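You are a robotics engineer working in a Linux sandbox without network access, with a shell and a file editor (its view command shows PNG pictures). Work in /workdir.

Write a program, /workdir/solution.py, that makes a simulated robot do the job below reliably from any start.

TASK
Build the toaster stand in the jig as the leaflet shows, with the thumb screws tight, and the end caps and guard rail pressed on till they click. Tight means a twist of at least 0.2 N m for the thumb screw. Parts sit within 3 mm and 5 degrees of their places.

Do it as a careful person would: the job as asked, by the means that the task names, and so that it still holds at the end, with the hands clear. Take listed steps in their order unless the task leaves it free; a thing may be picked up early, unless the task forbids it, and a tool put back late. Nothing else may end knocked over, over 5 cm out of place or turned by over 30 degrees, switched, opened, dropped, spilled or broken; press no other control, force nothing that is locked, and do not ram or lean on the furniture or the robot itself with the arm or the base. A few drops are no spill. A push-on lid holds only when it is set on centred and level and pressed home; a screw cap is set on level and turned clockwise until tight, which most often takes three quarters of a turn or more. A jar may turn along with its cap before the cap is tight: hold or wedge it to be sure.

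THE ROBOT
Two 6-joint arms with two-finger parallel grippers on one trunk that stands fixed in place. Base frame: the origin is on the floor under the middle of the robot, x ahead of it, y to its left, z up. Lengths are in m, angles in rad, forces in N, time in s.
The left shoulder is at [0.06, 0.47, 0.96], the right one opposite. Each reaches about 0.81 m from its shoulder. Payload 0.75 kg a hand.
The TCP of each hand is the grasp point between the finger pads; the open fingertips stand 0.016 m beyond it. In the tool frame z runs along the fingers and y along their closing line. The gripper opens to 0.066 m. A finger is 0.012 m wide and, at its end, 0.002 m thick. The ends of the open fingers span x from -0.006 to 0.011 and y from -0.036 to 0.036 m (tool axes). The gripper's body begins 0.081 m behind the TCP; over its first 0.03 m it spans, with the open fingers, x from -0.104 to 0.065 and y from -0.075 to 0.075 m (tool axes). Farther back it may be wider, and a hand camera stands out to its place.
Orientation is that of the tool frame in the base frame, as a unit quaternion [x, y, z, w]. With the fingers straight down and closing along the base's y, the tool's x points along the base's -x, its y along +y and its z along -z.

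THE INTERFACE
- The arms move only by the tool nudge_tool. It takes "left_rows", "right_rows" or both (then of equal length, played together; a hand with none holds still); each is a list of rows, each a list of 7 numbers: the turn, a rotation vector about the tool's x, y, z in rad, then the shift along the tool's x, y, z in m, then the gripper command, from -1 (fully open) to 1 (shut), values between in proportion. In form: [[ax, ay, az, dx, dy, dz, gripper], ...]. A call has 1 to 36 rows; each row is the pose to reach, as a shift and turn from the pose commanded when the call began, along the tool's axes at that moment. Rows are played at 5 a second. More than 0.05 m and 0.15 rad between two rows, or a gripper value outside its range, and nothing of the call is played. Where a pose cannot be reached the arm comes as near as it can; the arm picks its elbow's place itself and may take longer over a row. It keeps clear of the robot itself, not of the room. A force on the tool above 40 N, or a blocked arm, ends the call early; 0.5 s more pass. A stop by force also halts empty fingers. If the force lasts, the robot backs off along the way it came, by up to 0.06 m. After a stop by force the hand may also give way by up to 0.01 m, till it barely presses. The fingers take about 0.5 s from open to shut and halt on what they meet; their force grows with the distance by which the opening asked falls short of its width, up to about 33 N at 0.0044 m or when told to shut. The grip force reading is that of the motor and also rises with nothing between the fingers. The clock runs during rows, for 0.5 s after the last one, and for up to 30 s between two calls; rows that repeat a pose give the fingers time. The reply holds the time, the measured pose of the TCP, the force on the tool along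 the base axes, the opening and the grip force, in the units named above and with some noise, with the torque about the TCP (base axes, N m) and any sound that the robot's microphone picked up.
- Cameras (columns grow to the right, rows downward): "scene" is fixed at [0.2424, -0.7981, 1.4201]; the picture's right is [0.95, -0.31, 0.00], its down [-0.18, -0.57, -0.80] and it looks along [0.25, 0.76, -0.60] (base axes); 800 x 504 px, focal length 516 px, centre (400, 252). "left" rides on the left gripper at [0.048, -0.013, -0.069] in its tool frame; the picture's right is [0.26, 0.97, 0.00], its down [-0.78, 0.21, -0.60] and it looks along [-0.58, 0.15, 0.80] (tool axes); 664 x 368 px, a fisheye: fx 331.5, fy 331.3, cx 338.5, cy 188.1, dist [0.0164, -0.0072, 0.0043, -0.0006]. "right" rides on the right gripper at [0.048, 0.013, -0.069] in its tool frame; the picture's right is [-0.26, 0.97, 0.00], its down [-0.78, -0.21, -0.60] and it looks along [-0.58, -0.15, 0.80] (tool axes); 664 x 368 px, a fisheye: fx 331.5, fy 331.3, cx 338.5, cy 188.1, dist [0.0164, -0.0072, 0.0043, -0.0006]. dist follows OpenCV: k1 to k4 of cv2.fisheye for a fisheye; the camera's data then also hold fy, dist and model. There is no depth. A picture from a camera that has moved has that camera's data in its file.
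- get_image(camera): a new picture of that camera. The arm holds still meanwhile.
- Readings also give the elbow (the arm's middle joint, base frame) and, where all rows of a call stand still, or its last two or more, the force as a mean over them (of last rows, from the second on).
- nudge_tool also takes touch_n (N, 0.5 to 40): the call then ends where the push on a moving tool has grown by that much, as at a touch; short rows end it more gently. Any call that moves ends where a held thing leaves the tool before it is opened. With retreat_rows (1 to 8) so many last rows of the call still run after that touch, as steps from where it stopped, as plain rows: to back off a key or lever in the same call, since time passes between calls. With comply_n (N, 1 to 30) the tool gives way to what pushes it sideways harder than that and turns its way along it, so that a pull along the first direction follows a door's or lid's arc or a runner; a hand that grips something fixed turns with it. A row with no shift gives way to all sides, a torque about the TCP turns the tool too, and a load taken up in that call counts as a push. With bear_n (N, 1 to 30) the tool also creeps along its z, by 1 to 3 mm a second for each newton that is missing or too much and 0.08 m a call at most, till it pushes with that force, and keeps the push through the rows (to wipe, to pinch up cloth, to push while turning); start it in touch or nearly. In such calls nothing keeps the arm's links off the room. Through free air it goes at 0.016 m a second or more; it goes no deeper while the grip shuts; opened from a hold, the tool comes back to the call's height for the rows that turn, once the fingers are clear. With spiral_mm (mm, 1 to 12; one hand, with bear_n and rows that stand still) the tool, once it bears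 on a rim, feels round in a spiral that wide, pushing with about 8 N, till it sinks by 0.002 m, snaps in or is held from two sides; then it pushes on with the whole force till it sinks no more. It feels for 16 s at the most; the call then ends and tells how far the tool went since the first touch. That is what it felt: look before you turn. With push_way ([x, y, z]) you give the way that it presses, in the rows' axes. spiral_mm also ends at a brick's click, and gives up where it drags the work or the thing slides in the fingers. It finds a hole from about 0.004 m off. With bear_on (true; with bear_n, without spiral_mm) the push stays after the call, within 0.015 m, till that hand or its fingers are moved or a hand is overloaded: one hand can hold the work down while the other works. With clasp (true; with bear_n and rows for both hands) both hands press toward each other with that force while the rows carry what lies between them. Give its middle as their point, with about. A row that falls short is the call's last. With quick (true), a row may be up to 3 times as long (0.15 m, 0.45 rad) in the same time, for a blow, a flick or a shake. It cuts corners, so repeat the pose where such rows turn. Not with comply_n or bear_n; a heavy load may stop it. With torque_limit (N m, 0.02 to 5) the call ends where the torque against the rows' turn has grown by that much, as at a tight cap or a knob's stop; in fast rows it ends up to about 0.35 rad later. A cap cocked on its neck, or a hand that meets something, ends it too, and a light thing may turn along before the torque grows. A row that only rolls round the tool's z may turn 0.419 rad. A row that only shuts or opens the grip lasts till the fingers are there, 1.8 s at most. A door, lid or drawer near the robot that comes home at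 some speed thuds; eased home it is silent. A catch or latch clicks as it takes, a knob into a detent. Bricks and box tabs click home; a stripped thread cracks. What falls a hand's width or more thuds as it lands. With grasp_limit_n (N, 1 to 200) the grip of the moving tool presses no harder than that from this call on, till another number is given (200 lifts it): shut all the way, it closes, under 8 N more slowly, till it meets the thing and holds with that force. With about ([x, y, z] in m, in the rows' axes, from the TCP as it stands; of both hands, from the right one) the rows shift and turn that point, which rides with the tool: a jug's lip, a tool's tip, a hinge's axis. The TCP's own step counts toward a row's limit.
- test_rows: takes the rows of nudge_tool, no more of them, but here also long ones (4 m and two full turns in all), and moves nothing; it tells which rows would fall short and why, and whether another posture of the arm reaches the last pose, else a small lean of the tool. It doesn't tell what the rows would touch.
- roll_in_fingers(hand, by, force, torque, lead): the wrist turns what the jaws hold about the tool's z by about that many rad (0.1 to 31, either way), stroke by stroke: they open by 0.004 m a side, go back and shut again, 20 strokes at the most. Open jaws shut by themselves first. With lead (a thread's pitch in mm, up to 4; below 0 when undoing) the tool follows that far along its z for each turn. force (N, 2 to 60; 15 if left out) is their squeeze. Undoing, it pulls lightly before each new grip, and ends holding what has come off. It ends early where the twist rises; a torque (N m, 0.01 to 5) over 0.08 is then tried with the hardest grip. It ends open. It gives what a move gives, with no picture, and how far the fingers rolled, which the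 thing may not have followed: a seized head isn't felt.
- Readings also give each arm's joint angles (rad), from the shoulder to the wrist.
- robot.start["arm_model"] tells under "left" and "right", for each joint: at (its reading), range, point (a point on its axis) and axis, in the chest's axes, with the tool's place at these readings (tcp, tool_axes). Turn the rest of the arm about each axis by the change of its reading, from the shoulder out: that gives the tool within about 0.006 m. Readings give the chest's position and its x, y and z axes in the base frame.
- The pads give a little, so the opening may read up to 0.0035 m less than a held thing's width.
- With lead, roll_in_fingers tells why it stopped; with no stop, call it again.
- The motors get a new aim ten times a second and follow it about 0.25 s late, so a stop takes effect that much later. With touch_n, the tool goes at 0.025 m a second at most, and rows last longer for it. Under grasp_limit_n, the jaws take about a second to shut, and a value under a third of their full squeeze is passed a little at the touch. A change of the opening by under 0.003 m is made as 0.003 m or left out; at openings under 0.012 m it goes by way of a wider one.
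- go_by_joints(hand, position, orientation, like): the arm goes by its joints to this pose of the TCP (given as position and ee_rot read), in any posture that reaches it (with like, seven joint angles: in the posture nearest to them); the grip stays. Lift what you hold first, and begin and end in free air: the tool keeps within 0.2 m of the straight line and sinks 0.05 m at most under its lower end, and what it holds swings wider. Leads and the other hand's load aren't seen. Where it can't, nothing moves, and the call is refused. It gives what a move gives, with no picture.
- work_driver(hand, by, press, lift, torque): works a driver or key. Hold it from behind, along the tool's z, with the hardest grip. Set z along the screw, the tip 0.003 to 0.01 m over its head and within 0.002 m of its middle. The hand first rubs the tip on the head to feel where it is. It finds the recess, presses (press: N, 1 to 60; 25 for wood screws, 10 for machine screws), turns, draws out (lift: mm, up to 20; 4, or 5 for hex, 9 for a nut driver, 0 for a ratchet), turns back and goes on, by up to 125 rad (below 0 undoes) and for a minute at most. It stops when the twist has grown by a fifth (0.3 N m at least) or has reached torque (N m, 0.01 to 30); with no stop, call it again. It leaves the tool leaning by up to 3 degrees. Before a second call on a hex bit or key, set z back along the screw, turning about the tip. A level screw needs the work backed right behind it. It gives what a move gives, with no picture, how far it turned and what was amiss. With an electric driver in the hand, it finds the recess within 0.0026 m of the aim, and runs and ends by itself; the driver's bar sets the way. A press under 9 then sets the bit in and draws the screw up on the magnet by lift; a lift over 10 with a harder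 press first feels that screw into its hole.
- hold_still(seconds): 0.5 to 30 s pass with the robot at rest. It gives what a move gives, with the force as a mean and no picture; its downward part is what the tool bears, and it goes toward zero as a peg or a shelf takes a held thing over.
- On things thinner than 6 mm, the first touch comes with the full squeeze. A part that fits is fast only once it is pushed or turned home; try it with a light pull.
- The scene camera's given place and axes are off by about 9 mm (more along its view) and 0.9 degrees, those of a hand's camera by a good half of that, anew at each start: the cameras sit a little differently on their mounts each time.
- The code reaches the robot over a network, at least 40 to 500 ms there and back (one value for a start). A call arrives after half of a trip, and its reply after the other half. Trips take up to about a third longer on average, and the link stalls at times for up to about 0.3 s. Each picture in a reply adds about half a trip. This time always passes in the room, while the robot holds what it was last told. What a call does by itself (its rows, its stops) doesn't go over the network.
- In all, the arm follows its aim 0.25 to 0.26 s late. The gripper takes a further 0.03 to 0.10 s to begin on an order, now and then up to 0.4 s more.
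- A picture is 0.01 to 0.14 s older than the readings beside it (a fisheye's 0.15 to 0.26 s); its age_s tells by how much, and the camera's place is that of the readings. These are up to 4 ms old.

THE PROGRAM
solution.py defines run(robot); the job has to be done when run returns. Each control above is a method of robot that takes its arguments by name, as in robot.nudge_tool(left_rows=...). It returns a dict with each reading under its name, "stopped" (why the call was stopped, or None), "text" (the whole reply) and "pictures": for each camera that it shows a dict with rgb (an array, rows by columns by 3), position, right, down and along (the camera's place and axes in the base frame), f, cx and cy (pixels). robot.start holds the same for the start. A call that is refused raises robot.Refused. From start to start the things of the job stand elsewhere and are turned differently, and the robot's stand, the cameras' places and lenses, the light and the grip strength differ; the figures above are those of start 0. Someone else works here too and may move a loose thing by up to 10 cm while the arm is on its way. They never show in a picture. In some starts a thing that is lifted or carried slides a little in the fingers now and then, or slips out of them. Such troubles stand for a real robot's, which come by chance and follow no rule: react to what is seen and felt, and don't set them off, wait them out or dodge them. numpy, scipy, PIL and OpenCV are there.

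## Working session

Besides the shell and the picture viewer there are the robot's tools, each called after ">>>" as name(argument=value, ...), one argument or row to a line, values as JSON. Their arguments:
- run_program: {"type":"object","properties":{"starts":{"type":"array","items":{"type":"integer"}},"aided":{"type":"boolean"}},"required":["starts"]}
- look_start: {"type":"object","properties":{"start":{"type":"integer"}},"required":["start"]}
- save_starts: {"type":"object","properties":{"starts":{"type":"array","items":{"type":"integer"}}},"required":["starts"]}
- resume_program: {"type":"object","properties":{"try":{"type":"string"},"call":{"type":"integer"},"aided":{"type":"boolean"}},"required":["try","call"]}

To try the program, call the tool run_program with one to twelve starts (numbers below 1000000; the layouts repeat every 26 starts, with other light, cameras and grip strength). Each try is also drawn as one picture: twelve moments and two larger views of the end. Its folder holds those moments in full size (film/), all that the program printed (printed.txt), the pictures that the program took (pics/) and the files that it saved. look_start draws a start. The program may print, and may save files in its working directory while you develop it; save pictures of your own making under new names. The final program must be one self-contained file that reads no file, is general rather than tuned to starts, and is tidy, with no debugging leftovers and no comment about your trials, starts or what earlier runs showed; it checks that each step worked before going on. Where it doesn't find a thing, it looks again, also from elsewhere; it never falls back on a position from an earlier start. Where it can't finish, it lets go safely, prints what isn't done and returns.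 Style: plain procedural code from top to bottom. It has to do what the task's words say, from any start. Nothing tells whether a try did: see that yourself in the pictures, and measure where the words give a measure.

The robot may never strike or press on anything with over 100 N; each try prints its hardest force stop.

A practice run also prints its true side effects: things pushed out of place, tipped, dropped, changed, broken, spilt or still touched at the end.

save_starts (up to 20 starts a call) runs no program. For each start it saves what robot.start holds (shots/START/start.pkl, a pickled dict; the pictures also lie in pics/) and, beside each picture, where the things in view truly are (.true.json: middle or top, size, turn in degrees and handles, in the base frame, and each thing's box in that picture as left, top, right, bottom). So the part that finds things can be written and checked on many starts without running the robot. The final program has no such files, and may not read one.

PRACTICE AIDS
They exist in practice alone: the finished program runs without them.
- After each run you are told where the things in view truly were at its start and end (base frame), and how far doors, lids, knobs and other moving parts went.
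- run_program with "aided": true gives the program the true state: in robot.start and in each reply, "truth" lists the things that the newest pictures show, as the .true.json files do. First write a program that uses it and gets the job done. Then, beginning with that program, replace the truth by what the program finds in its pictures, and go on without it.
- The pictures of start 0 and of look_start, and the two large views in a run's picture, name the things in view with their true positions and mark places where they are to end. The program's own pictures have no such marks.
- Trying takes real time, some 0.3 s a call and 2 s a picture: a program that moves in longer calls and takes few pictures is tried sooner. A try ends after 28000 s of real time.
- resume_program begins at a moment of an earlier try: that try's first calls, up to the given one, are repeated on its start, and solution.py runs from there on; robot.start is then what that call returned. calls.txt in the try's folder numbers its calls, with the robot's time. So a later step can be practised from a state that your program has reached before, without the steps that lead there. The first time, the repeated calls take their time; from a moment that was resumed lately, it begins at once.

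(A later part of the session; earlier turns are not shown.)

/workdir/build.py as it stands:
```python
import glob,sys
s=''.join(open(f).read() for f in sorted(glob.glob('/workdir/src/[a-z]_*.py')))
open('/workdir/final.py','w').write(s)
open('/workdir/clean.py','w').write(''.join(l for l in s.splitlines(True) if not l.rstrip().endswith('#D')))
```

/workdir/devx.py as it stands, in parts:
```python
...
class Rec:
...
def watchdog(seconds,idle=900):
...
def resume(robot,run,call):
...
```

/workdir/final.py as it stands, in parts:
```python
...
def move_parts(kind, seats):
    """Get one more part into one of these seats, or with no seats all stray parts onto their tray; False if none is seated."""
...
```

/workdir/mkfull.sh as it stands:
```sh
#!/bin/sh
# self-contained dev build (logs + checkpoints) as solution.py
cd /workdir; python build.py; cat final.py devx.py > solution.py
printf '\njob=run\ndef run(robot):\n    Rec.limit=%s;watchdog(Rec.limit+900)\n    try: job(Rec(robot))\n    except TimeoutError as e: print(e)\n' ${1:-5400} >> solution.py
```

```bash
cd /workdir && cat devx.py | head -120; sed -n 1,400p src/z_job.py
```

```text
# dev helpers, exec'd after final.py
import pickle,time,sys,json
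np.set_printoptions(precision=3,suppress=True,linewidth=200)
class Rec:
    limit=1e9
    def __init__(s,robot,out='calls.pkl'):
        s.r=robot;s.start=robot.start;s.Refused=robot.Refused;s.f=open(out,'wb');s.n=0;s.truth=robot.start.get('truth');s.put(('start',{},dict(robot.start)))
    def put(s,x): pickle.dump(x,s.f);s.f.flush()
    def __getattr__(s,k):
        def f(**kw):
            s.n+=1;Rec.beat=time.time()
            if time.time()-T0>Rec.limit: raise TimeoutError('dev time limit')
            r=getattr(s.r,k)(**kw);s.put((k,kw,dict(r)));s.last=r;Rec.beat=time.time()
            if r.get('stopped') or 'heard' in r.get('text',''): trace('!!',k,r.get('stopped'),[l for l in r['text'].split('\n') if 'heard' in l])
            if r.get('truth'): s.truth=r['truth']
            return r
        return f
def load_calls(run):
    f=open(run if run.endswith('pkl') else f'/workdir/runs/{run}/calls.pkl','rb');out=[]
    while True:
        try: out.append(pickle.load(f))
        except EOFError: return out
def notes(r): return [l for l in r['text'].split('\n') if not any(k in l for k in('_position','_ee_rot','force:','_torque','_opening','angles','_elbow','chest','time:','allow'))]
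def rz(a): return turn(Z*a*DEG)
def tool(az=0,tilt=0,roll=0): return rz(az)@turn(-Y*tilt*DEG)@np.diag([-1.,1,-1])@rz(-roll)
def truth_things(truth):
    ts=truth['things'] if isinstance(truth,dict) else truth
    return ts
def shots_truth(s):
    out={}
    for c in ('scene','left','right'):
        for t in json.load(open(f'/workdir/shots/{s%26}/pics/000_{c}.true.json'))['things']: out[(t['name'],tuple(t['centre']))]=t
    return sorted(out.values(),key=lambda t:(t['name'],t['centre'][1]))
def init_truth(ts,small=True):
    sp=size_of((.05,.05,.5),(.5,.5,.2));tr=size_of((.05,.05,1),(3,3,.1))
    by=lambda n:[t for t in ts if t['name']==n]
    t=by('assembly jig')[0];jig=add_thing('jig',pose((*t['centre'][:2],.74),rz(t['yaw']%180-90)),size_of((.01,.01,.3),(.3,.3,.05)))
    fs=sorted(by('side frame'),key=lambda t:-t['centre'][1])
    add_thing('frame tray',pose((*fs[0]['centre'][:2],.74),rz(fs[0]['yaw']-90)),tr)
    for t in fs: add_thing('frame',pose((*t['centre'][:2],.7484),rz(t['yaw']-90))@pose((0,-.009,0)),size_of(.5,(.5,.5,.2)))
    for t in by('cross brace'): add_thing('brace',pose(t['centre'],rz(t['yaw'])),size_of((.3,.3+t['tilt'],.5),.5))
    t=by('steel shelf')[0];add_thing('shelf tray',pose((*t['centre'][:2],.74),rz(t['yaw'])),tr)
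    add_thing('shelf',pose((*t['centre'][:2],.7605),rz(t['yaw']+90))@pose((.0065,0,0)),sp)
    for t in by('guard rail'): add_thing('rail',pose((*t['centre'][:2],.7485),rz(t['yaw'])),size_of(1,.5))
    c=by('end cap')+by('thumb screw')
    tray=add_thing('small tray',jig.pose@pose((-.242,0,0)),size_of((.05,.05,3),(10,15,.1)))
    if small:
        for t in by('utensil hook'):
            if t['tilt']<5: add_thing('hook',pose(t['centre'],rz(t['yaw']+90))@pose((.014,0,.015)),size_of(2,1))
        for t in by('thumb screw'):
            if t['tilt']<5: add_thing('screw',pose(t['centre'])@pose((0,0,-.0075)),size_of(1,1))
        for t in by('end cap'):
            if t['tilt']<5: add_thing('cap',pose(t['centre'],rz(t['yaw']+90))@pose((0,0,-.0095)),size_of(1,1))
    world.walls=[(shape([box(300,0,140,260,0,330,'plain')]),jig.pose.copy())]
def overlay(view,things=None,sc=1.4,hands=False,text=''):
    im=np.ascontiguousarray((255*(view.rgb[:,:,::-1]/255.)**.7).astype(np.uint8));im=cv2.resize(im,None,fx=sc,fy=sc,interpolation=cv2.INTER_CUBIC)
    hul=thing_hulls()
    L=[outline(view,t.form,place(t),hul,view.hulls,5) for t in (things or world.things)]
    if view.camera in world.arms: L+=[outline(view,FINGER_LINES[s],finger_place(world.arms[view.camera],s),spacing=6) for s in SIDES]
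    for l in L:
        for u,r in zip(l.pixels,l.rim): cv2.circle(im,(int((u[0]+.5)*sc*4-2),int((u[1]+.5)*sc*4-2)),3,(0,255,0) if r else (0,0,255),-1,cv2.LINE_AA,2)
    if hands:
        for a in world.arms.values():
            if a.name!=view.camera:
                for b in arm_balls(a,true_links(a),a.opening):
                    u=pixels_of(view,b[:3]);d=b[:3]-view.pose[:3,3]
                    if d@view.pose[:3,2]>.02: cv2.circle(im,(int(u[0]*sc),int(u[1]*sc)),int(b[3]/norm(d)*view.focal[0]*sc),(255,128,0),1,cv2.LINE_AA)
    cv2.putText(im,text,(5,20),0,.6,(255,0,255),2)
    return im
def sheet(ims,out='/workdir/v/c.png',cols=2):
    ims=[cv2.resize(i,(int(ims[0].shape[0]*i.shape[1]/i.shape[0]),ims[0].shape[0])) if i.shape!=ims[0].shape else i for i in ims];w=max(i.shape[1] for i in ims)
    ims=[np.pad(i,((0,0),(0,w-i.shape[1]),(0,0))) for i in ims]
    while len(ims)%cols: ims.append(ims[0]*0)
    cv2.imwrite(out,np.vstack([np.hstack(ims[i:i+cols]) for i in range(0,len(ims),cols)]))
def errs(a):
    e=a.errors;return f'off {e[:6]/DEG} give {e[6:12]/DEG} shift {e[12:15]/MM} drift {e[15:18]/DEG} {e[18:]/MM}'
def which_start():
    import os,re
    return int(re.search(r'start(\d+)',os.getcwd()).group(1))

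def watchdog(seconds,idle=900):
    import threading,faulthandler
    t0=time.time()
    def w():
        while True:
            time.sleep(2)
            if time.time()-t0>seconds or time.time()-Rec.beat>idle:
                print('WATCHDOG',time.time()-t0,flush=True);faulthandler.dump_traceback(file=sys.__stderr__);os._exit(3)
    Rec.beat=time.time();threading.Thread(target=w,daemon=True).start()

# ---- logging, snapshots, checkpoints
import os
def _f(x):
    if isinstance(x,(float,np.floating)): return '%.2f'%x if abs(x)<10 else '%.1f'%x
    if isinstance(x,np.ndarray): return '['+' '.join('%.1f'%v for v in x.ravel())+']'
    if isinstance(x,(tuple,list)): return '('+' '.join(map(_f,x))+')'
    return str(x)
T0=time.time();LOG=None
def trace(*a):
    global LOG
    if LOG is None: LOG=open('log.txt','w')
    r=world.robot;LOG.write('%d %.0f/%.0f %s\n'%(getattr(r,'n',0),time.time()-T0,time.process_time(),' '.join(map(_f,a))));LOG.flush()
def snap(view):
    n=getattr(world.robot,'n',0);os.makedirs('snap',exist_ok=True)
    cv2.imwrite('snap/%d.jpg'%n,overlay(view,text=str(n)),[cv2.IMWRITE_JPEG_QUALITY,88]);return ''
def in_hand_text(arm):
    t=arm.held;G=inverse(t.pose)
    if not hasattr(t,'G0') or t.G0[0] is not arm: t.G0=(arm,t.pose.copy())
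    s=step_at(t.G0[1][:3,3],np.array([.003,0,.006]))@step_between(t.G0[1],t.pose);return _f(np.r_[s[:3]/DEG,s[3:]/MM])+' op %.1f'%(arm.opening/MM)
def grip_text(g,P):
    T=P@g.tool;z=T[:3,2];return '%s t%.0f az%.0f m%.0f %s'%(g.arm.name[0],np.arccos(-z[2])/DEG,np.arctan2(z[1],z[0])/DEG,g.margin/MM,np.round(g.tool[:3,3]/MM).astype(int))
def plan_text(th,p):
    return '%s %.2f %s -> %s %s'%(p.way,p.cost,grip_text(p.first,place(th)),grip_text(p.last,p.to.pose),getattr(getattr(p.to,'seat',None),'name',''))
def _forms(): return {**{('F',k):v for k,v in FORMS.items()},('R',):world.robot}
def mark_point(label=''):
    r=world.robot
    if not isinstance(r,Rec): return
    ids={id(v):k for k,v in _forms().items()}
    class P(pickle.Pickler):
        def persistent_id(s,o): return ids.get(id(o))


# ---------------------------------------------------------------- the job

EASY_REACH, NEAR_HOME = 0.764, 0.042
FARTHEST_SLIDE = np.array([0.064, 0.056, 0])
LARGE = ((("shelf", "frame"), 0.22), (("frame tray", "shelf tray", "small tray"), 0.07), (("brace", "rail"), 0.08))


def first_look():
    """Find the jig in the pictures of the start, or else in new ones; gives it and the pictures."""
    views = [picture_of(camera, world.robot.start) for camera in ("scene", *HANDS)]
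    for view in views[1:]:
        measure_fingers(view)
    world.walls = [(shape([box(700, 0, 450, 900, 0, 1000 * TABLE + 230, "plain")]), np.eye(4))]
    for step in range(4):
        if jig_from(views) is not None:
            jig = add_thing("jig", jig_from(views), size_of((0.02, 0.02, 4), (20, 20, 0.1)))
            for view in views:
                take_sockets(view, jig)
            return jig, views
        for arm in world.arms.values():
            views += views_of(arm, (0.55, -0.15 * step * arm.sign, TABLE), 1, 0.35, 0.5, fit=False)
            park(arm)
        views.append(picture_of("scene"))
    raise Trouble("the jig is not to be seen")


def find_large(jig, views, fresh):
    """Get to know the arms' errors from the jig in fresh pictures, and find the large things in all of them."""
    shown = [take_sockets(view, jig) for view in fresh]
    for view in [fresh[k] for k in np.argsort(shown)[::-1] if shown[k]] + fresh:
        measure_things(view, world.things)
    x, y, _ = jig.pose[:3, 3]
    for kinds, top in LARGE * 2:
        search_in(kinds, views, (0.22, y - 0.62, TABLE + 0.002), (x + 0.17, y + 0.62, TABLE + top), 0.005)


def find_small(jig, views):
    middle = jig.pose[:3, 3]
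    search_in(["small tray"], views, middle + (-0.35, -0.25, 0.002), middle + (-0.06, 0.25, 0.07), 0.005)
    for kinds in (("cap", "screw"), ("hook",)):
        search_in(kinds, views, middle + (-0.33, -0.25, 0.002), middle + (-0.06, 0.25, 0.09), 0.0025)


def survey():
    """Look the table over, first from high above, and find the parts and their trays."""
    jig, _ = first_look()
    J, wide, close = jig.pose.copy(), [], []
    leaflet = (shape([box(300, 0, 140, 260, 0, 330, "plain")]), J)
    world.walls = [leaflet, (shape([box(0, 0, 400, 900, 0, 230, "plain")]), J)]
    park(world.arms["left"])
    for _ in range(3):
        fresh = []
        for arm in reversed(world.arms.values()):
            for spot, count in (((-0.03, 0, 0.02), 2), ((-0.09, -0.36 * arm.sign, 0.06), 3)):
                fresh += views_of(arm, carry(J, spot), count, 0.3, 0.42, wide, 50 * DEG, fit=False)
            park(arm)
        fresh.append(picture_of("scene"))
        wide += fresh
        find_large(jig, wide, fresh)
        if not missing(kind for kinds, _ in LARGE for kind in kinds):
            break
    world.walls = [leaflet, (shape([box(-200, 0, 100, 220, 0, 65, "plain")]), J)]
    for ahead in (-0.2, -0.14):
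        for arm in reversed(world.arms.values()):
            close += views_of(arm, carry(J, (ahead, -0.09 * arm.sign, 0.02)), 3, 0.19, 0.26, close, 55 * DEG)
            park(arm)
        find_small(jig, close + wide[:10])
        if not missing(SMALL):
            break
    world.walls, jig.home = [leaflet], jig.pose.copy()


def seek_round(kind, spot, count):
    """Look round a spot, on the shelf if that is there and on the table, for the missing things of a kind."""
    known, small, views, walls = len(things_of(kind)), kind in SMALL, [], world.walls
    reach, top, pitch = (0.15, 0.09, 0.0025) if small else (0.32, 0.24, 0.005)
    levels = [place(shelf)[2, 3] + 0.004 for shelf in things_of("shelf")
              if shelf.done and gap_to(np.array([[*spot[:2], place(shelf)[2, 3], 0]]), shelf.form, place(shelf))[0] < 0.01]
    for level in (*levels, TABLE):
        target = np.array([*spot[:2], level + 0.02])
        if not small:
            world.walls = walls + [(shape([box(0, 0, 220, 220, -20, 1000 * np.ptp(FORMS[kind].corners[:, 2]), "plain")]),
                                    pose(target))]
        for arm in sorted(world.arms.values(), key=lambda arm: norm(arm.shoulder - target)):
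            if len(views) < count and not arm.held:
                if not other_arm(arm).held:
                    park(other_arm(arm))
                views += views_of(arm, target, count - len(views), *((0.15, 0.25) if small else (0.3, 0.45)), views, 30 * DEG)
        world.walls = walls
        for view in views: snap(view)  #D
        if views:
            search_in([kind], views, target - (reach, reach, 0.018), target + (reach, reach, top), pitch)
        if len(things_of(kind)) > known:
            return True
        count += 3
    return False


def seek(kind, count=31):
    """Look at so many spots for a missing thing: where such things were lost or seemed to be, then all over the table."""
    J, spots = place(things_of("jig")[0]), []
    hints = world.lost[::-1] + sorted(world.hints, key=lambda hint: -hint.merit)
    for hint in (middle_of(FORMS[kind], hint.pose) for hint in hints if hint.kind == kind):
        if len(spots) < 3 and all(norm(hint - spot) > 0.05 for spot in spots):
            spots.append(hint)
    first, world.hints = spots[0] if spots else carry(J, (-0.15, 0, 0)), []
    steps = itertools.product(*(((-0.26, -0.14, 0.04, 0.22), np.arange(-3, 4) * 0.16) if kind in SMALL
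                                else ((-0.05,), (-0.35, 0, 0.35))))
    spots += sorted((carry(J, (x, y, 0)) for x, y in steps), key=lambda spot: norm((spot - first)[:2]))
    return any(seek_round(kind, spot, 4 if k < 3 else 3) for k, spot in enumerate(spots[:count]))


def mount(plan):
    """Set the held part into a seat and leave it there; it stays for good unless it is only lodged."""
    arm, seat, turns, clicks = plan.last.arm, plan.to.seat, plan.to.turns, world.clicks
    thing = arm.held
    set_in(arm, seat, turns)
    for_good = plan.way == "direct" or seat.kind == "cap" and world.clicks > clicks
    if for_good and seat.kind == "screw":
        start_thread(arm, seat)
    push_fit = for_good and seat.kind in ("cap", "rail")
    clicked = push_fit and (world.clicks > clicks or press(arm, carry(arm.pose, PADS), (8, 14, 20, 26, 32)))
    if seat.kind == "rail" and not clicked and has_gone_astray(arm, seat, turns):
        lift_off(arm, seat, turns)
        raise Trouble("it has slid off its bushes")
    glide(arm, arm.pose, free=False)
    let_go(arm, arm.width + 2 * plan.last.margin, seat.base)
    seat.fast = clicked
    if clicked:
        set_place(thing, goal_of(seat, turns), slack_of(thing, goal_of(seat, turns), 0.7), seat.base)
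    elif not seen_in(arm, thing, seat, turns):
        raise Trouble("it is not in its seat")
    thing.lodged = True
    if for_good:
        note_seated(thing, seat, turns)


def note_seated(thing, seat, turns):
    seat.thing, seat.turns, seat.fast, thing.done = thing, turns, seat.fast or seat.kind not in RESTING, True
    attach(thing, seat.base)


def lies_on(thing, other):
    """Whether a loose part would be thrown off if the other one were lifted."""
    if thing is other or not all(lies_loose(each) and not each.done for each in (thing, other)):
        return False
    return gap_to(placed_balls(raised(place(other), 0.008), other.form.balls), thing.form, place(thing)).min() < -2.5 * MM


def unburden(kind):
    """Move a part that lies on one of this kind; False if there is none."""
    for thing in world.things:
        if thing.moves < 2 and any(lies_on(thing, other) for other in things_of(kind)):
            move_parts(thing.kind, [])
            thing.moves += 1
            return True
    return False


def lies_astray(thing):
    """Whether a loose part lies on another, where the stand would bar the way to it, or where the small tray may be pushed."""
    middle = middle_of(thing.form, place(thing))
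    if any(lies_on(thing, other) for other in world.things):
        return True
    if thing.kind == "brace":
        return thing.parent is None and (abs(carry(inverse(things_of("jig")[0].pose), middle)[:2]) < (0.17, 0.205)).all()
    spots, pushed = [carry(inverse(tray.pose), middle) / MM for tray in things_of("small tray")], farthest_post()[1] > 0.045
    return any(x > 88 or x > 55 and abs(y) > 178 or pushed and x < -28 and abs(y) < 185 for x, y, _ in spots)


def next_move(kind, seats, shunned):
    """The part that is easiest to move on, and the plan for it; a tight plan only if need be."""
    things = [arm.held for arm in world.arms.values() if arm.held]
    things = things or [each for each in things_of(kind) if not each.done and (seats or lies_astray(each) and each.moves < 2)]
    for world.boldness in (0, 0, 1, 2, 2):
        plans = [(plan_for(each, seats, shunned), each) for each in things]
        if any(plan for plan, _ in plans):
            return min([(plan, each) for plan, each in plans if plan], key=lambda pair: pair[0].cost)
    return None, None


def tell(name, trouble):
    """Print what has gone wrong with a part, but each thing only once."""
    trace("TROUBLE", trouble)  #D
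    if (line := f"{name}: {trouble}") not in world.told:
        world.told.append(line)
        print(line)


def take_leg(thing, plan):
    if plan.way == "draw":
        draw_forth(thing, plan.first)
    elif plan.way == "rake":
        rake(thing, plan)
    elif not in_hand(thing):
        pick_up(thing, plan.first)
    elif plan.way == "hand over":
        pass_over(thing, plan)
    elif plan.to.seat:
        mount(plan)
    else:
        put_down(plan.first.arm, plan.to.pose, plan.last.margin)


def move_parts(kind, seats):
    """Get one more part into one of these seats, or with no seats all stray parts onto their tray; False if none is seated."""
    shunned, troubles, in_vain, lost = [], 0, 0, len(world.lost)
    for _ in range(60):
        mark_point(kind)  #D
        plan, holders = None, [arm for arm in world.arms.values() if arm.held]
        try:
            if len(world.lost) > lost and not holders:
                seek_round(kind, middle_of(FORMS[kind], world.lost[-1].pose), 4)
                lost = len(world.lost)
            if seats and not holders and unburden(kind):
                continue
            for thing, goal in itertools.product(things_of(kind), ways_into(seats)):
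                if not thing.done and not in_hand(thing) and misfit(goal.seat, place(thing)) < 1:
                    note_seated(thing, goal.seat,
                                min(ways_into([goal.seat]), key=lambda way: norm(way.pose - place(thing))).turns)
                    return True
            in_vain *= bool(holders)
            plan, thing = next_move(kind, seats, shunned) if in_vain < (3 if kind in SMALL else 5) else (None, None)
            trace("PLAN", *((thing.name, plan_text(thing, plan), world.boldness) if plan else ["none"]))  #D
            if plan:
                take_leg(thing, plan)
                if thing.done:
                    return True
            elif holders:
                set_aside(holders[0])
                in_vain = -1
                raise Trouble("it cannot be set in as it is held")
            elif missing([kind]) and seek(kind, 31 if seats else 7):
                lost = len(world.lost)
            else:
                break
        except Trouble as trouble:
            tell(seats[0].name if len(seats) == 1 else kind, trouble)
            troubles, in_vain = troubles + 1, in_vain + 1
            if plan and (not holders or plan.way == "hand over"):
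                shunned.append(plan.last if holders else plan.first)
            if troubles > 13:
                break
    return False


def try_thrice(name, action, *arguments):
    """Do something, up to three times if it goes wrong; False if it never works."""
    for _ in range(3):
        try:
            mark_point(action.__name__)  #D
            action(*arguments)
            return True
        except Trouble as trouble:
            tell(name, trouble)
    return False


def fasten(seat):
    return seat.fast or try_thrice(seat.name, tighten if seat.kind == "screw" else press_on_top, seat)


def draw_shelf():
    if missing(["shelf"]) and not seek("shelf"):
        raise Trouble("it is not to be seen")
    shelf = things_of("shelf")[0]
    for world.boldness in range(3):
        plan = drawing_plan(shelf, [place(shelf), drawn_forth(place(shelf))])
        if plan:
            trace("PLAN", plan_text(shelf, plan), world.boldness)  #D
            return draw_forth(shelf, plan.first)


def clear_the_way():
    """Move what the stand would bar the way to: the shelf is drawn forth, stray parts go back onto their trays."""
    try_thrice("shelf", draw_shelf)
    for kind in ("brace", *SMALL):
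        move_parts(kind, [])


def way_from(point, arm):
    return (true_shoulder(arm) - point) * (1, 1, 0)


def nearer_arm(point):
    return min(world.arms.values(), key=lambda arm: norm(way_from(point, arm)))


def farthest_post():
    """The post that is farthest from both arms, and by how much it is beyond easy reach."""
    posts = carry(things_of("jig")[0].pose, SOCKETS)
    distances = [norm(way_from(post, nearer_arm(post))) for post in posts]
    return posts[np.argmax(distances)], max(distances) - EASY_REACH


def bring_within_reach():
    """If a post is beyond easy reach, the nearer arm draws the jig toward itself; it may push the trays a little."""
    jig = things_of("jig")[0]
    arm = nearer_arm(jig.home[:3, 3])
    for _ in range(3):
        (post, excess), gone = farthest_post(), (jig.pose - jig.home)[:3, 3]
        way = unit(unit(way_from(post, arm)) + 2 * unit(jig.pose[:3, :3] @ (-POST_X, -arm.sign * FRAME_Y, 0)))
        shift = np.clip(gone + 1.2 * (norm(way_from(post, arm)) - EASY_REACH) * way, -FARTHEST_SLIDE, FARTHEST_SLIDE) - gone
        trace("excess", excess / MM, gone / MM, shift / MM)  #D
        if excess < 0.01 or norm(shift) < 0.005:
            return
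        slide_jig(arm, shift)


def put_jig_back():
    """Slide the jig back if it has been drawn far from its place; sideways alone, if that is enough."""
    jig = things_of("jig")[0]
    for shares in ((0, 0.9, 0), (0.3, 0.9, 0), (0.5, 0.9, 0), None):
        way = (jig.home - jig.pose)[:3, 3]
        trace("from home", way / MM, yaw_of(jig.pose) / DEG)  #D
        if norm(way) < NEAR_HOME:
            return
        if not shares:
            raise Trouble("it does not go back to its place")
        slide_jig(nearer_arm(jig.home[:3, 3]), way * shares)


def build():
    """Take the steps of the leaflet in their order, as far as they succeed."""
    for kind in DEPTHS:
        if not any(seat.kind == kind for seat in world.seats):
            world.seats += seats_for(kind)
        if kind in ("screw", "cap") and not mounted("rail"):
            try_thrice("jig", bring_within_reach)
        seats = [seat for seat in world.seats if seat.kind == kind]
        for _ in seats:
            free = [seat for seat in seats if not seat.thing]
            if free and not move_parts(kind, free if kind == "hook" else free[:1]):
                return False
            if not all(fasten(seat) for seat in seats if seat.thing):
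                return False
    return True


def inspect():
    """Look the finished stand over; a seat whose part is not in it counts as free again."""
    shelf, views = mounted("shelf")[0], []
    for arm in world.arms.values():
        views += views_of(arm, carry(place(shelf), (POCKET_X * MM, -0.05 * arm.sign, 0)), 1, 0.2, 0.3, lowest=20 * DEG)
        park(arm)
    for seat in [seat for seat in world.seats if seat.kind == "hook"]:
        thing = seat.thing
        if not any(shows(view, thing) and view.fits[thing.name][0] > 0.68 for view in views):
            arm = min(world.arms.values(), key=lambda arm: norm(arm.shoulder - place(thing)[:3, 3]))
            if not seen_in(arm, thing, seat, seat.turns):
                seat.thing, seat.fast, thing.done = None, False, False
    return all(seat.thing for seat in world.seats)


def stand_clear():
    for arm in [*world.arms.values()] * 2:
        try:
            if arm.held:
                set_aside(arm)
            park(arm)
        except Trouble as trouble:
            tell(f"{arm.name} hand", trouble)


def report():
    undone = [seat.name + (" (not fast)" if seat.thing else "") for seat in world.seats if not (seat.thing and seat.fast)]
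    undone += [f"{kind} step" for kind in DEPTHS if not any(seat.kind == kind for seat in world.seats)]
    print("Not done: " + ", ".join(undone) if undone else "The toaster stand is built.")


def run(robot):
    set_up(robot)
    try:
        survey()
        clear_the_way()
        for _ in range(3):
            if build() and inspect():
                break
        try_thrice("jig", put_jig_back)
    except Trouble as trouble:
        print(trouble)
    stand_clear()
    report()
```

```bash
cd /workdir && sed -n 120,200p devx.py; grep -n "raked" final.py; head -70 runs/045_start191/log.txt | cut -c1-170 | tail -25; ls runs/045_start191/ck | sort -n | head
```

```text
        def persistent_id(s,o): return ids.get(id(o))
    os.makedirs('ck',exist_ok=True);rd=world.reading;world.reading={k:v for k,v in rd.items() if k!='pictures'}
    with open('ck/%d.pkl'%r.n,'wb') as f: P(f).dump(vars(world))
    trace('CK',label)
def resume(robot,run,call):
    fs=_forms();fs[('R',)]=robot
    class U(pickle.Unpickler):
        def persistent_load(s,k): return fs[tuple(k)]
    vars(world).update(U(open(f'/workdir/runs/{run}/ck/{call}.pkl','rb')).load())
    for t in world.things: vars(t).setdefault("moves",0);vars(t).setdefault("combed",0);vars(t).setdefault("doubts",0)
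    for a in world.arms.values(): vars(a).setdefault("balked",False)
    vars(world).setdefault("hints",[]);vars(world).setdefault("raked",[]);vars(world).setdefault("told",[])
    if robot is not None: robot.n=call
def DEBUG(kind,e,good): trace('find',kind,'*' if good else '-',middle_of(FORMS[kind],e.pose)*1000,'tilt',np.arccos(e.pose[2,2])/DEG,'fit',e.fit,'hue',e.hue,'n',e.count)

def rd(arm,label=''):
    r=world.reading;n=arm.name
    trace(label,'p',arm.pose[:3,3]*1000,'F',np.array(r.get(n+'_mean force',r[n+'_force'])),'T*10',np.array(r[n+'_wrist_torque'])*10,'op',arm.opening*1000,'ff',r[n+'_finger_force'],'lag',(arm.aim-arm.q)*1000)
def dev_build(kinds):
    for kind in kinds:
        if not any(seat.kind == kind for seat in world.seats): world.seats += seats_for(kind)
        skip=[];seats=[s for s in world.seats if s.kind==kind]
        for _ in range(COUNTS[kind]+1):
            for s in seats:
                if s.thing and s.name not in skip:
                    trace('DONE',s.name,fasten(s));skip.append(s.name)
            free=[s for s in seats if not s.thing and s.name not in skip]
            if not free: break
            if not move_parts(kind,free if kind=="hook" else free[:1]):
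                trace('FAILED',free[0].name);print('FAILED',free[0].name);skip.append(free[0].name)
                for arm in world.arms.values():
                    if arm.held:
                        try: set_aside(arm)
                        except Trouble as t:
                            trace('set aside',t)
                            if arm.held: return
                if kind in('frame','shelf'): return
                if kind=='hook': break
    return True
_CALLS={}
def replay(run,ck,upto,kind=None,fit=True):
    """offline: resume checkpoint, replay readings, gather views (landmarks fitted)"""
    resume(None,run,ck)
    if run not in _CALLS: _CALLS.clear();_CALLS[run]=load_calls(run)
    C=_CALLS[run];views={}
    for i in range(ck+1,upto+1):
        k,kw,r=C[i]
        if k=='get_image':
            v=picture_of(kw['camera'],r);views[i]=v
            if fit: measure_things(v,[t for t in landmarks() if t.kind!=kind or t.done])
        else: take_reading(r)
    return views
777:               spread=np.zeros((0, 0)), clicks=0, lost=[], raked=[], hints=[], told=[], boldness=0)
2333:        raked = sum(norm(spot - place(thing)[:3, 3]) < 0.012 for spot in world.raked)
2334:        return raking_plan(thing) if raked < 2 * world.boldness and thing.kind in (*SMALL, "brace") else None
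2771:    world.raked.append(place(thing)[:3, 3])
53 300/45 PLAN none
53 300/45 CK hook
53 307/48 PLAN hook 27 rake 19.25 r t10 az0 m0 [-42   1  17] -> r t10 az0 m0 [-42   1  17]  1
56 316/49 bring 1.39 -0.55
58 319/49 CK hook
70 347/51 find hook - [403.3 106.4 773.4] tilt 121.0 fit 0.61 hue 0.53 n 137
70 347/51 find hook - [341.9 128.5 793.0] tilt 89.0 fit 0.57 hue 0.41 n 88
70 348/52 find hook - [301.5 47.4 787.8] tilt 74.0 fit 0.61 hue 0.45 n 44
70 349/52 find hook - [573.2 -163.3 797.6] tilt 34.0 fit 0.38 hue 0.51 n 118
70 350/53 find hook - [299.1 -9.0 768.3] tilt 115.4 fit 0.57 hue 0.25 n 102
70 351/54 find hook - [244.6 7.7 770.4] tilt 86.7 fit 0.59 hue 0.06 n 53
70 352/54 find hook - [414.1 107.9 783.2] tilt 176.8 fit 0.54 hue 0.15 n 175
70 353/54 find hook - [437.0 110.2 768.0] tilt 176.1 fit 0.56 hue 0.12 n 129
70 355/56 find hook * [402.3 -42.5 754.7] tilt 77.1 fit 0.78 hue 0.56 n 173
70 358/59 PLAN hook 29 rake 19.43 r t0 az150 m0 [-39  -1  14] -> r t0 az150 m0 [-39  -1  14]  1
73 370/59 bring 1.24 0.63
75 373/59 CK hook
85 392/62 find hook - [418.3 44.8 773.1] tilt 130.7 fit 0.47 hue 0.58 n 302
85 394/63 find hook - [416.6 75.0 760.7] tilt 66.3 fit 0.41 hue 0.60 n 183
85 395/63 find hook - [406.6 -72.1 785.2] tilt 142.2 fit 0.45 hue 0.65 n 258
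85 395/64 find hook - [568.6 -59.8 807.7] tilt 48.1 fit 0.37 hue 0.53 n 97
85 396/65 find hook - [537.3 132.8 763.3] tilt 105.4 fit 0.41 hue 0.32 n 238
85 398/66 find hook * [403.9 -41.1 756.6] tilt 79.9 fit 0.77 hue 0.15 n 217
85 402/70 PLAN hook 30 rake 19.22 r t0 az171 m0 [-43   1  12] -> r t0 az171 m0 [-43   1  12]  1
88 413/70 bring 1.23 -0.45
41.pkl
53.pkl
58.pkl
75.pkl
90.pkl
104.pkl
119.pkl
133.pkl
147.pkl
163.pkl
```

```bash
cd /workdir && cat > solution.py <<'E'
exec(open('/workdir/final.py').read());exec(open('/workdir/devx.py').read())
def run(robot):
    watchdog(500);Rec.limit=400;resume(Rec(robot),'045_start191',53)
    try: move_parts('hook',[])
    except TimeoutError as e: print(e)
E
```

```text
(no output)
```

>>> resume_program(
  try="045_start191",
  call=53,
)

```text
start 191: the program ran to its end; ended at 377 s after 67 calls; force stops 0; side effects: none; picture: runs/050_start191/film.png
truly, at the start (base frame, m): assembly jig middle [0.553, -0.04, 0.764], turned -90.0 degrees; side frame middle [0.487, -0.409, 0.851], turned 89.0 degrees; side frame middle [0.486, -0.473, 0.851], turned 89.0 degrees; cross brace middle [0.491, -0.266, 0.764], turned -1.0 degrees; cross brace middle [0.49, -0.31, 0.764], turned -1.0 degrees; cross brace middle [0.488, -0.354, 0.764], turned -1.0 degrees; steel shelf middle [0.501, 0.269, 0.77], turned 1.0 degrees; utensil hook middle [0.378, 0.118, 0.754], turned 156.0 degrees; utensil hook middle [0.351, -0.17, 0.754], turned 92.0 degrees; utensil hook middle [0.337, -0.019, 0.755], turned -6.0 degrees; utensil hook middle [0.402, -0.038, 0.756], turned -165.0 degrees; utensil hook middle [0.361, -0.139, 0.784], turned -89.0 degrees; guard rail middle [0.499, 0.412, 0.781], turned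 1.0 degrees; thumb screw middle [0.298, 0.113, 0.77], turned -89.0 degrees; end cap middle [0.302, -0.072, 0.758], turned -89.0 degrees; thumb screw middle [0.299, 0.067, 0.77], turned -89.0 degrees
truly, at the end (base frame, m): assembly jig middle [0.553, -0.04, 0.764], turned -90.0 degrees; side frame middle [0.487, -0.409, 0.851], turned 89.0 degrees; side frame middle [0.486, -0.473, 0.851], turned 89.0 degrees; cross brace middle [0.491, -0.266, 0.764], turned -1.0 degrees; cross brace middle [0.49, -0.31, 0.764], turned -1.0 degrees; cross brace middle [0.488, -0.354, 0.764], turned -1.0 degrees; steel shelf middle [0.444, 0.287, 0.77], turned -1.0 degrees; utensil hook middle [0.378, 0.118, 0.755], turned 158.0 degrees; utensil hook middle [0.351, -0.17, 0.754], turned 92.0 degrees; utensil hook middle [0.337, -0.019, 0.755], turned -6.0 degrees; utensil hook middle [0.344, -0.1, 0.777], turned -123.0 degrees; utensil hook middle [0.361, -0.139, 0.784], turned -89.0 degrees; guard rail middle [0.499, 0.412, 0.781], turned 1.0 degrees; thumb screw middle [0.298, 0.113, 0.77], turned -89.0 degrees; end cap middle [0.302, -0.072, 0.758], turned -89.0 degrees; thumb screw middle [0.299, 0.067, 0.77], turned -89.0 degrees
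```

```bash
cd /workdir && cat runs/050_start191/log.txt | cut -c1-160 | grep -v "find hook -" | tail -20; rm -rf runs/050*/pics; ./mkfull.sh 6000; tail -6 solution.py
```

```text
100 316/25 before hook 30 (0.71 139) 
101 318/25 bring 1.42 1.03
102 320/25 before hook 30 (0.61 183) 
103 322/25 bring 1.00 0.44
104 324/25 shut 12.8 of 13.8
108 337/25 held far 0.62 252.0 [1.5 -1.5 -0.7 -1.5 -1.3 -2.1]
108 337/25 held 0.56 265.0 [0.0 -0.0 0.0 -0.0 0.0 0.1] op 12.8
111 348/26 held far 0.62 418.0 [-0.5 -0.6 2.2 0.2 -1.3 -0.2]
111 348/26 held 0.64 406.0 [0.0 -0.0 0.0 -0.0 0.0 0.1] op 12.8
111 348/26 view left (0.55 265) 
111 348/26 view right (0.77 149) 
111 348/26 CK hook
111 350/29 PLAN hook 30 direct 7.56 l t71 az-99 m5 [ 2  0 -5] -> l t18 az-35 m5 [ 2  0 -5]  0
115 376/29 held far 0.62 259.0 [1.3 0.9 -1.9 0.1 0.1 -0.4]
115 376/29 held 0.63 252.0 [-0.3 1.9 -0.0 -0.8 -0.1 1.6] op 12.8
115 376/29 view left (0.62 254) 
116 379/29 bring 0.61 1.67
120 388/30 put down (0.74 169) 
120 388/30 CK hook
120 388/30 PLAN none

job=run
def run(robot):
    Rec.limit=6000;watchdog(Rec.limit+900)
    try: job(Rec(robot))
    except TimeoutError as e: print(e)
```

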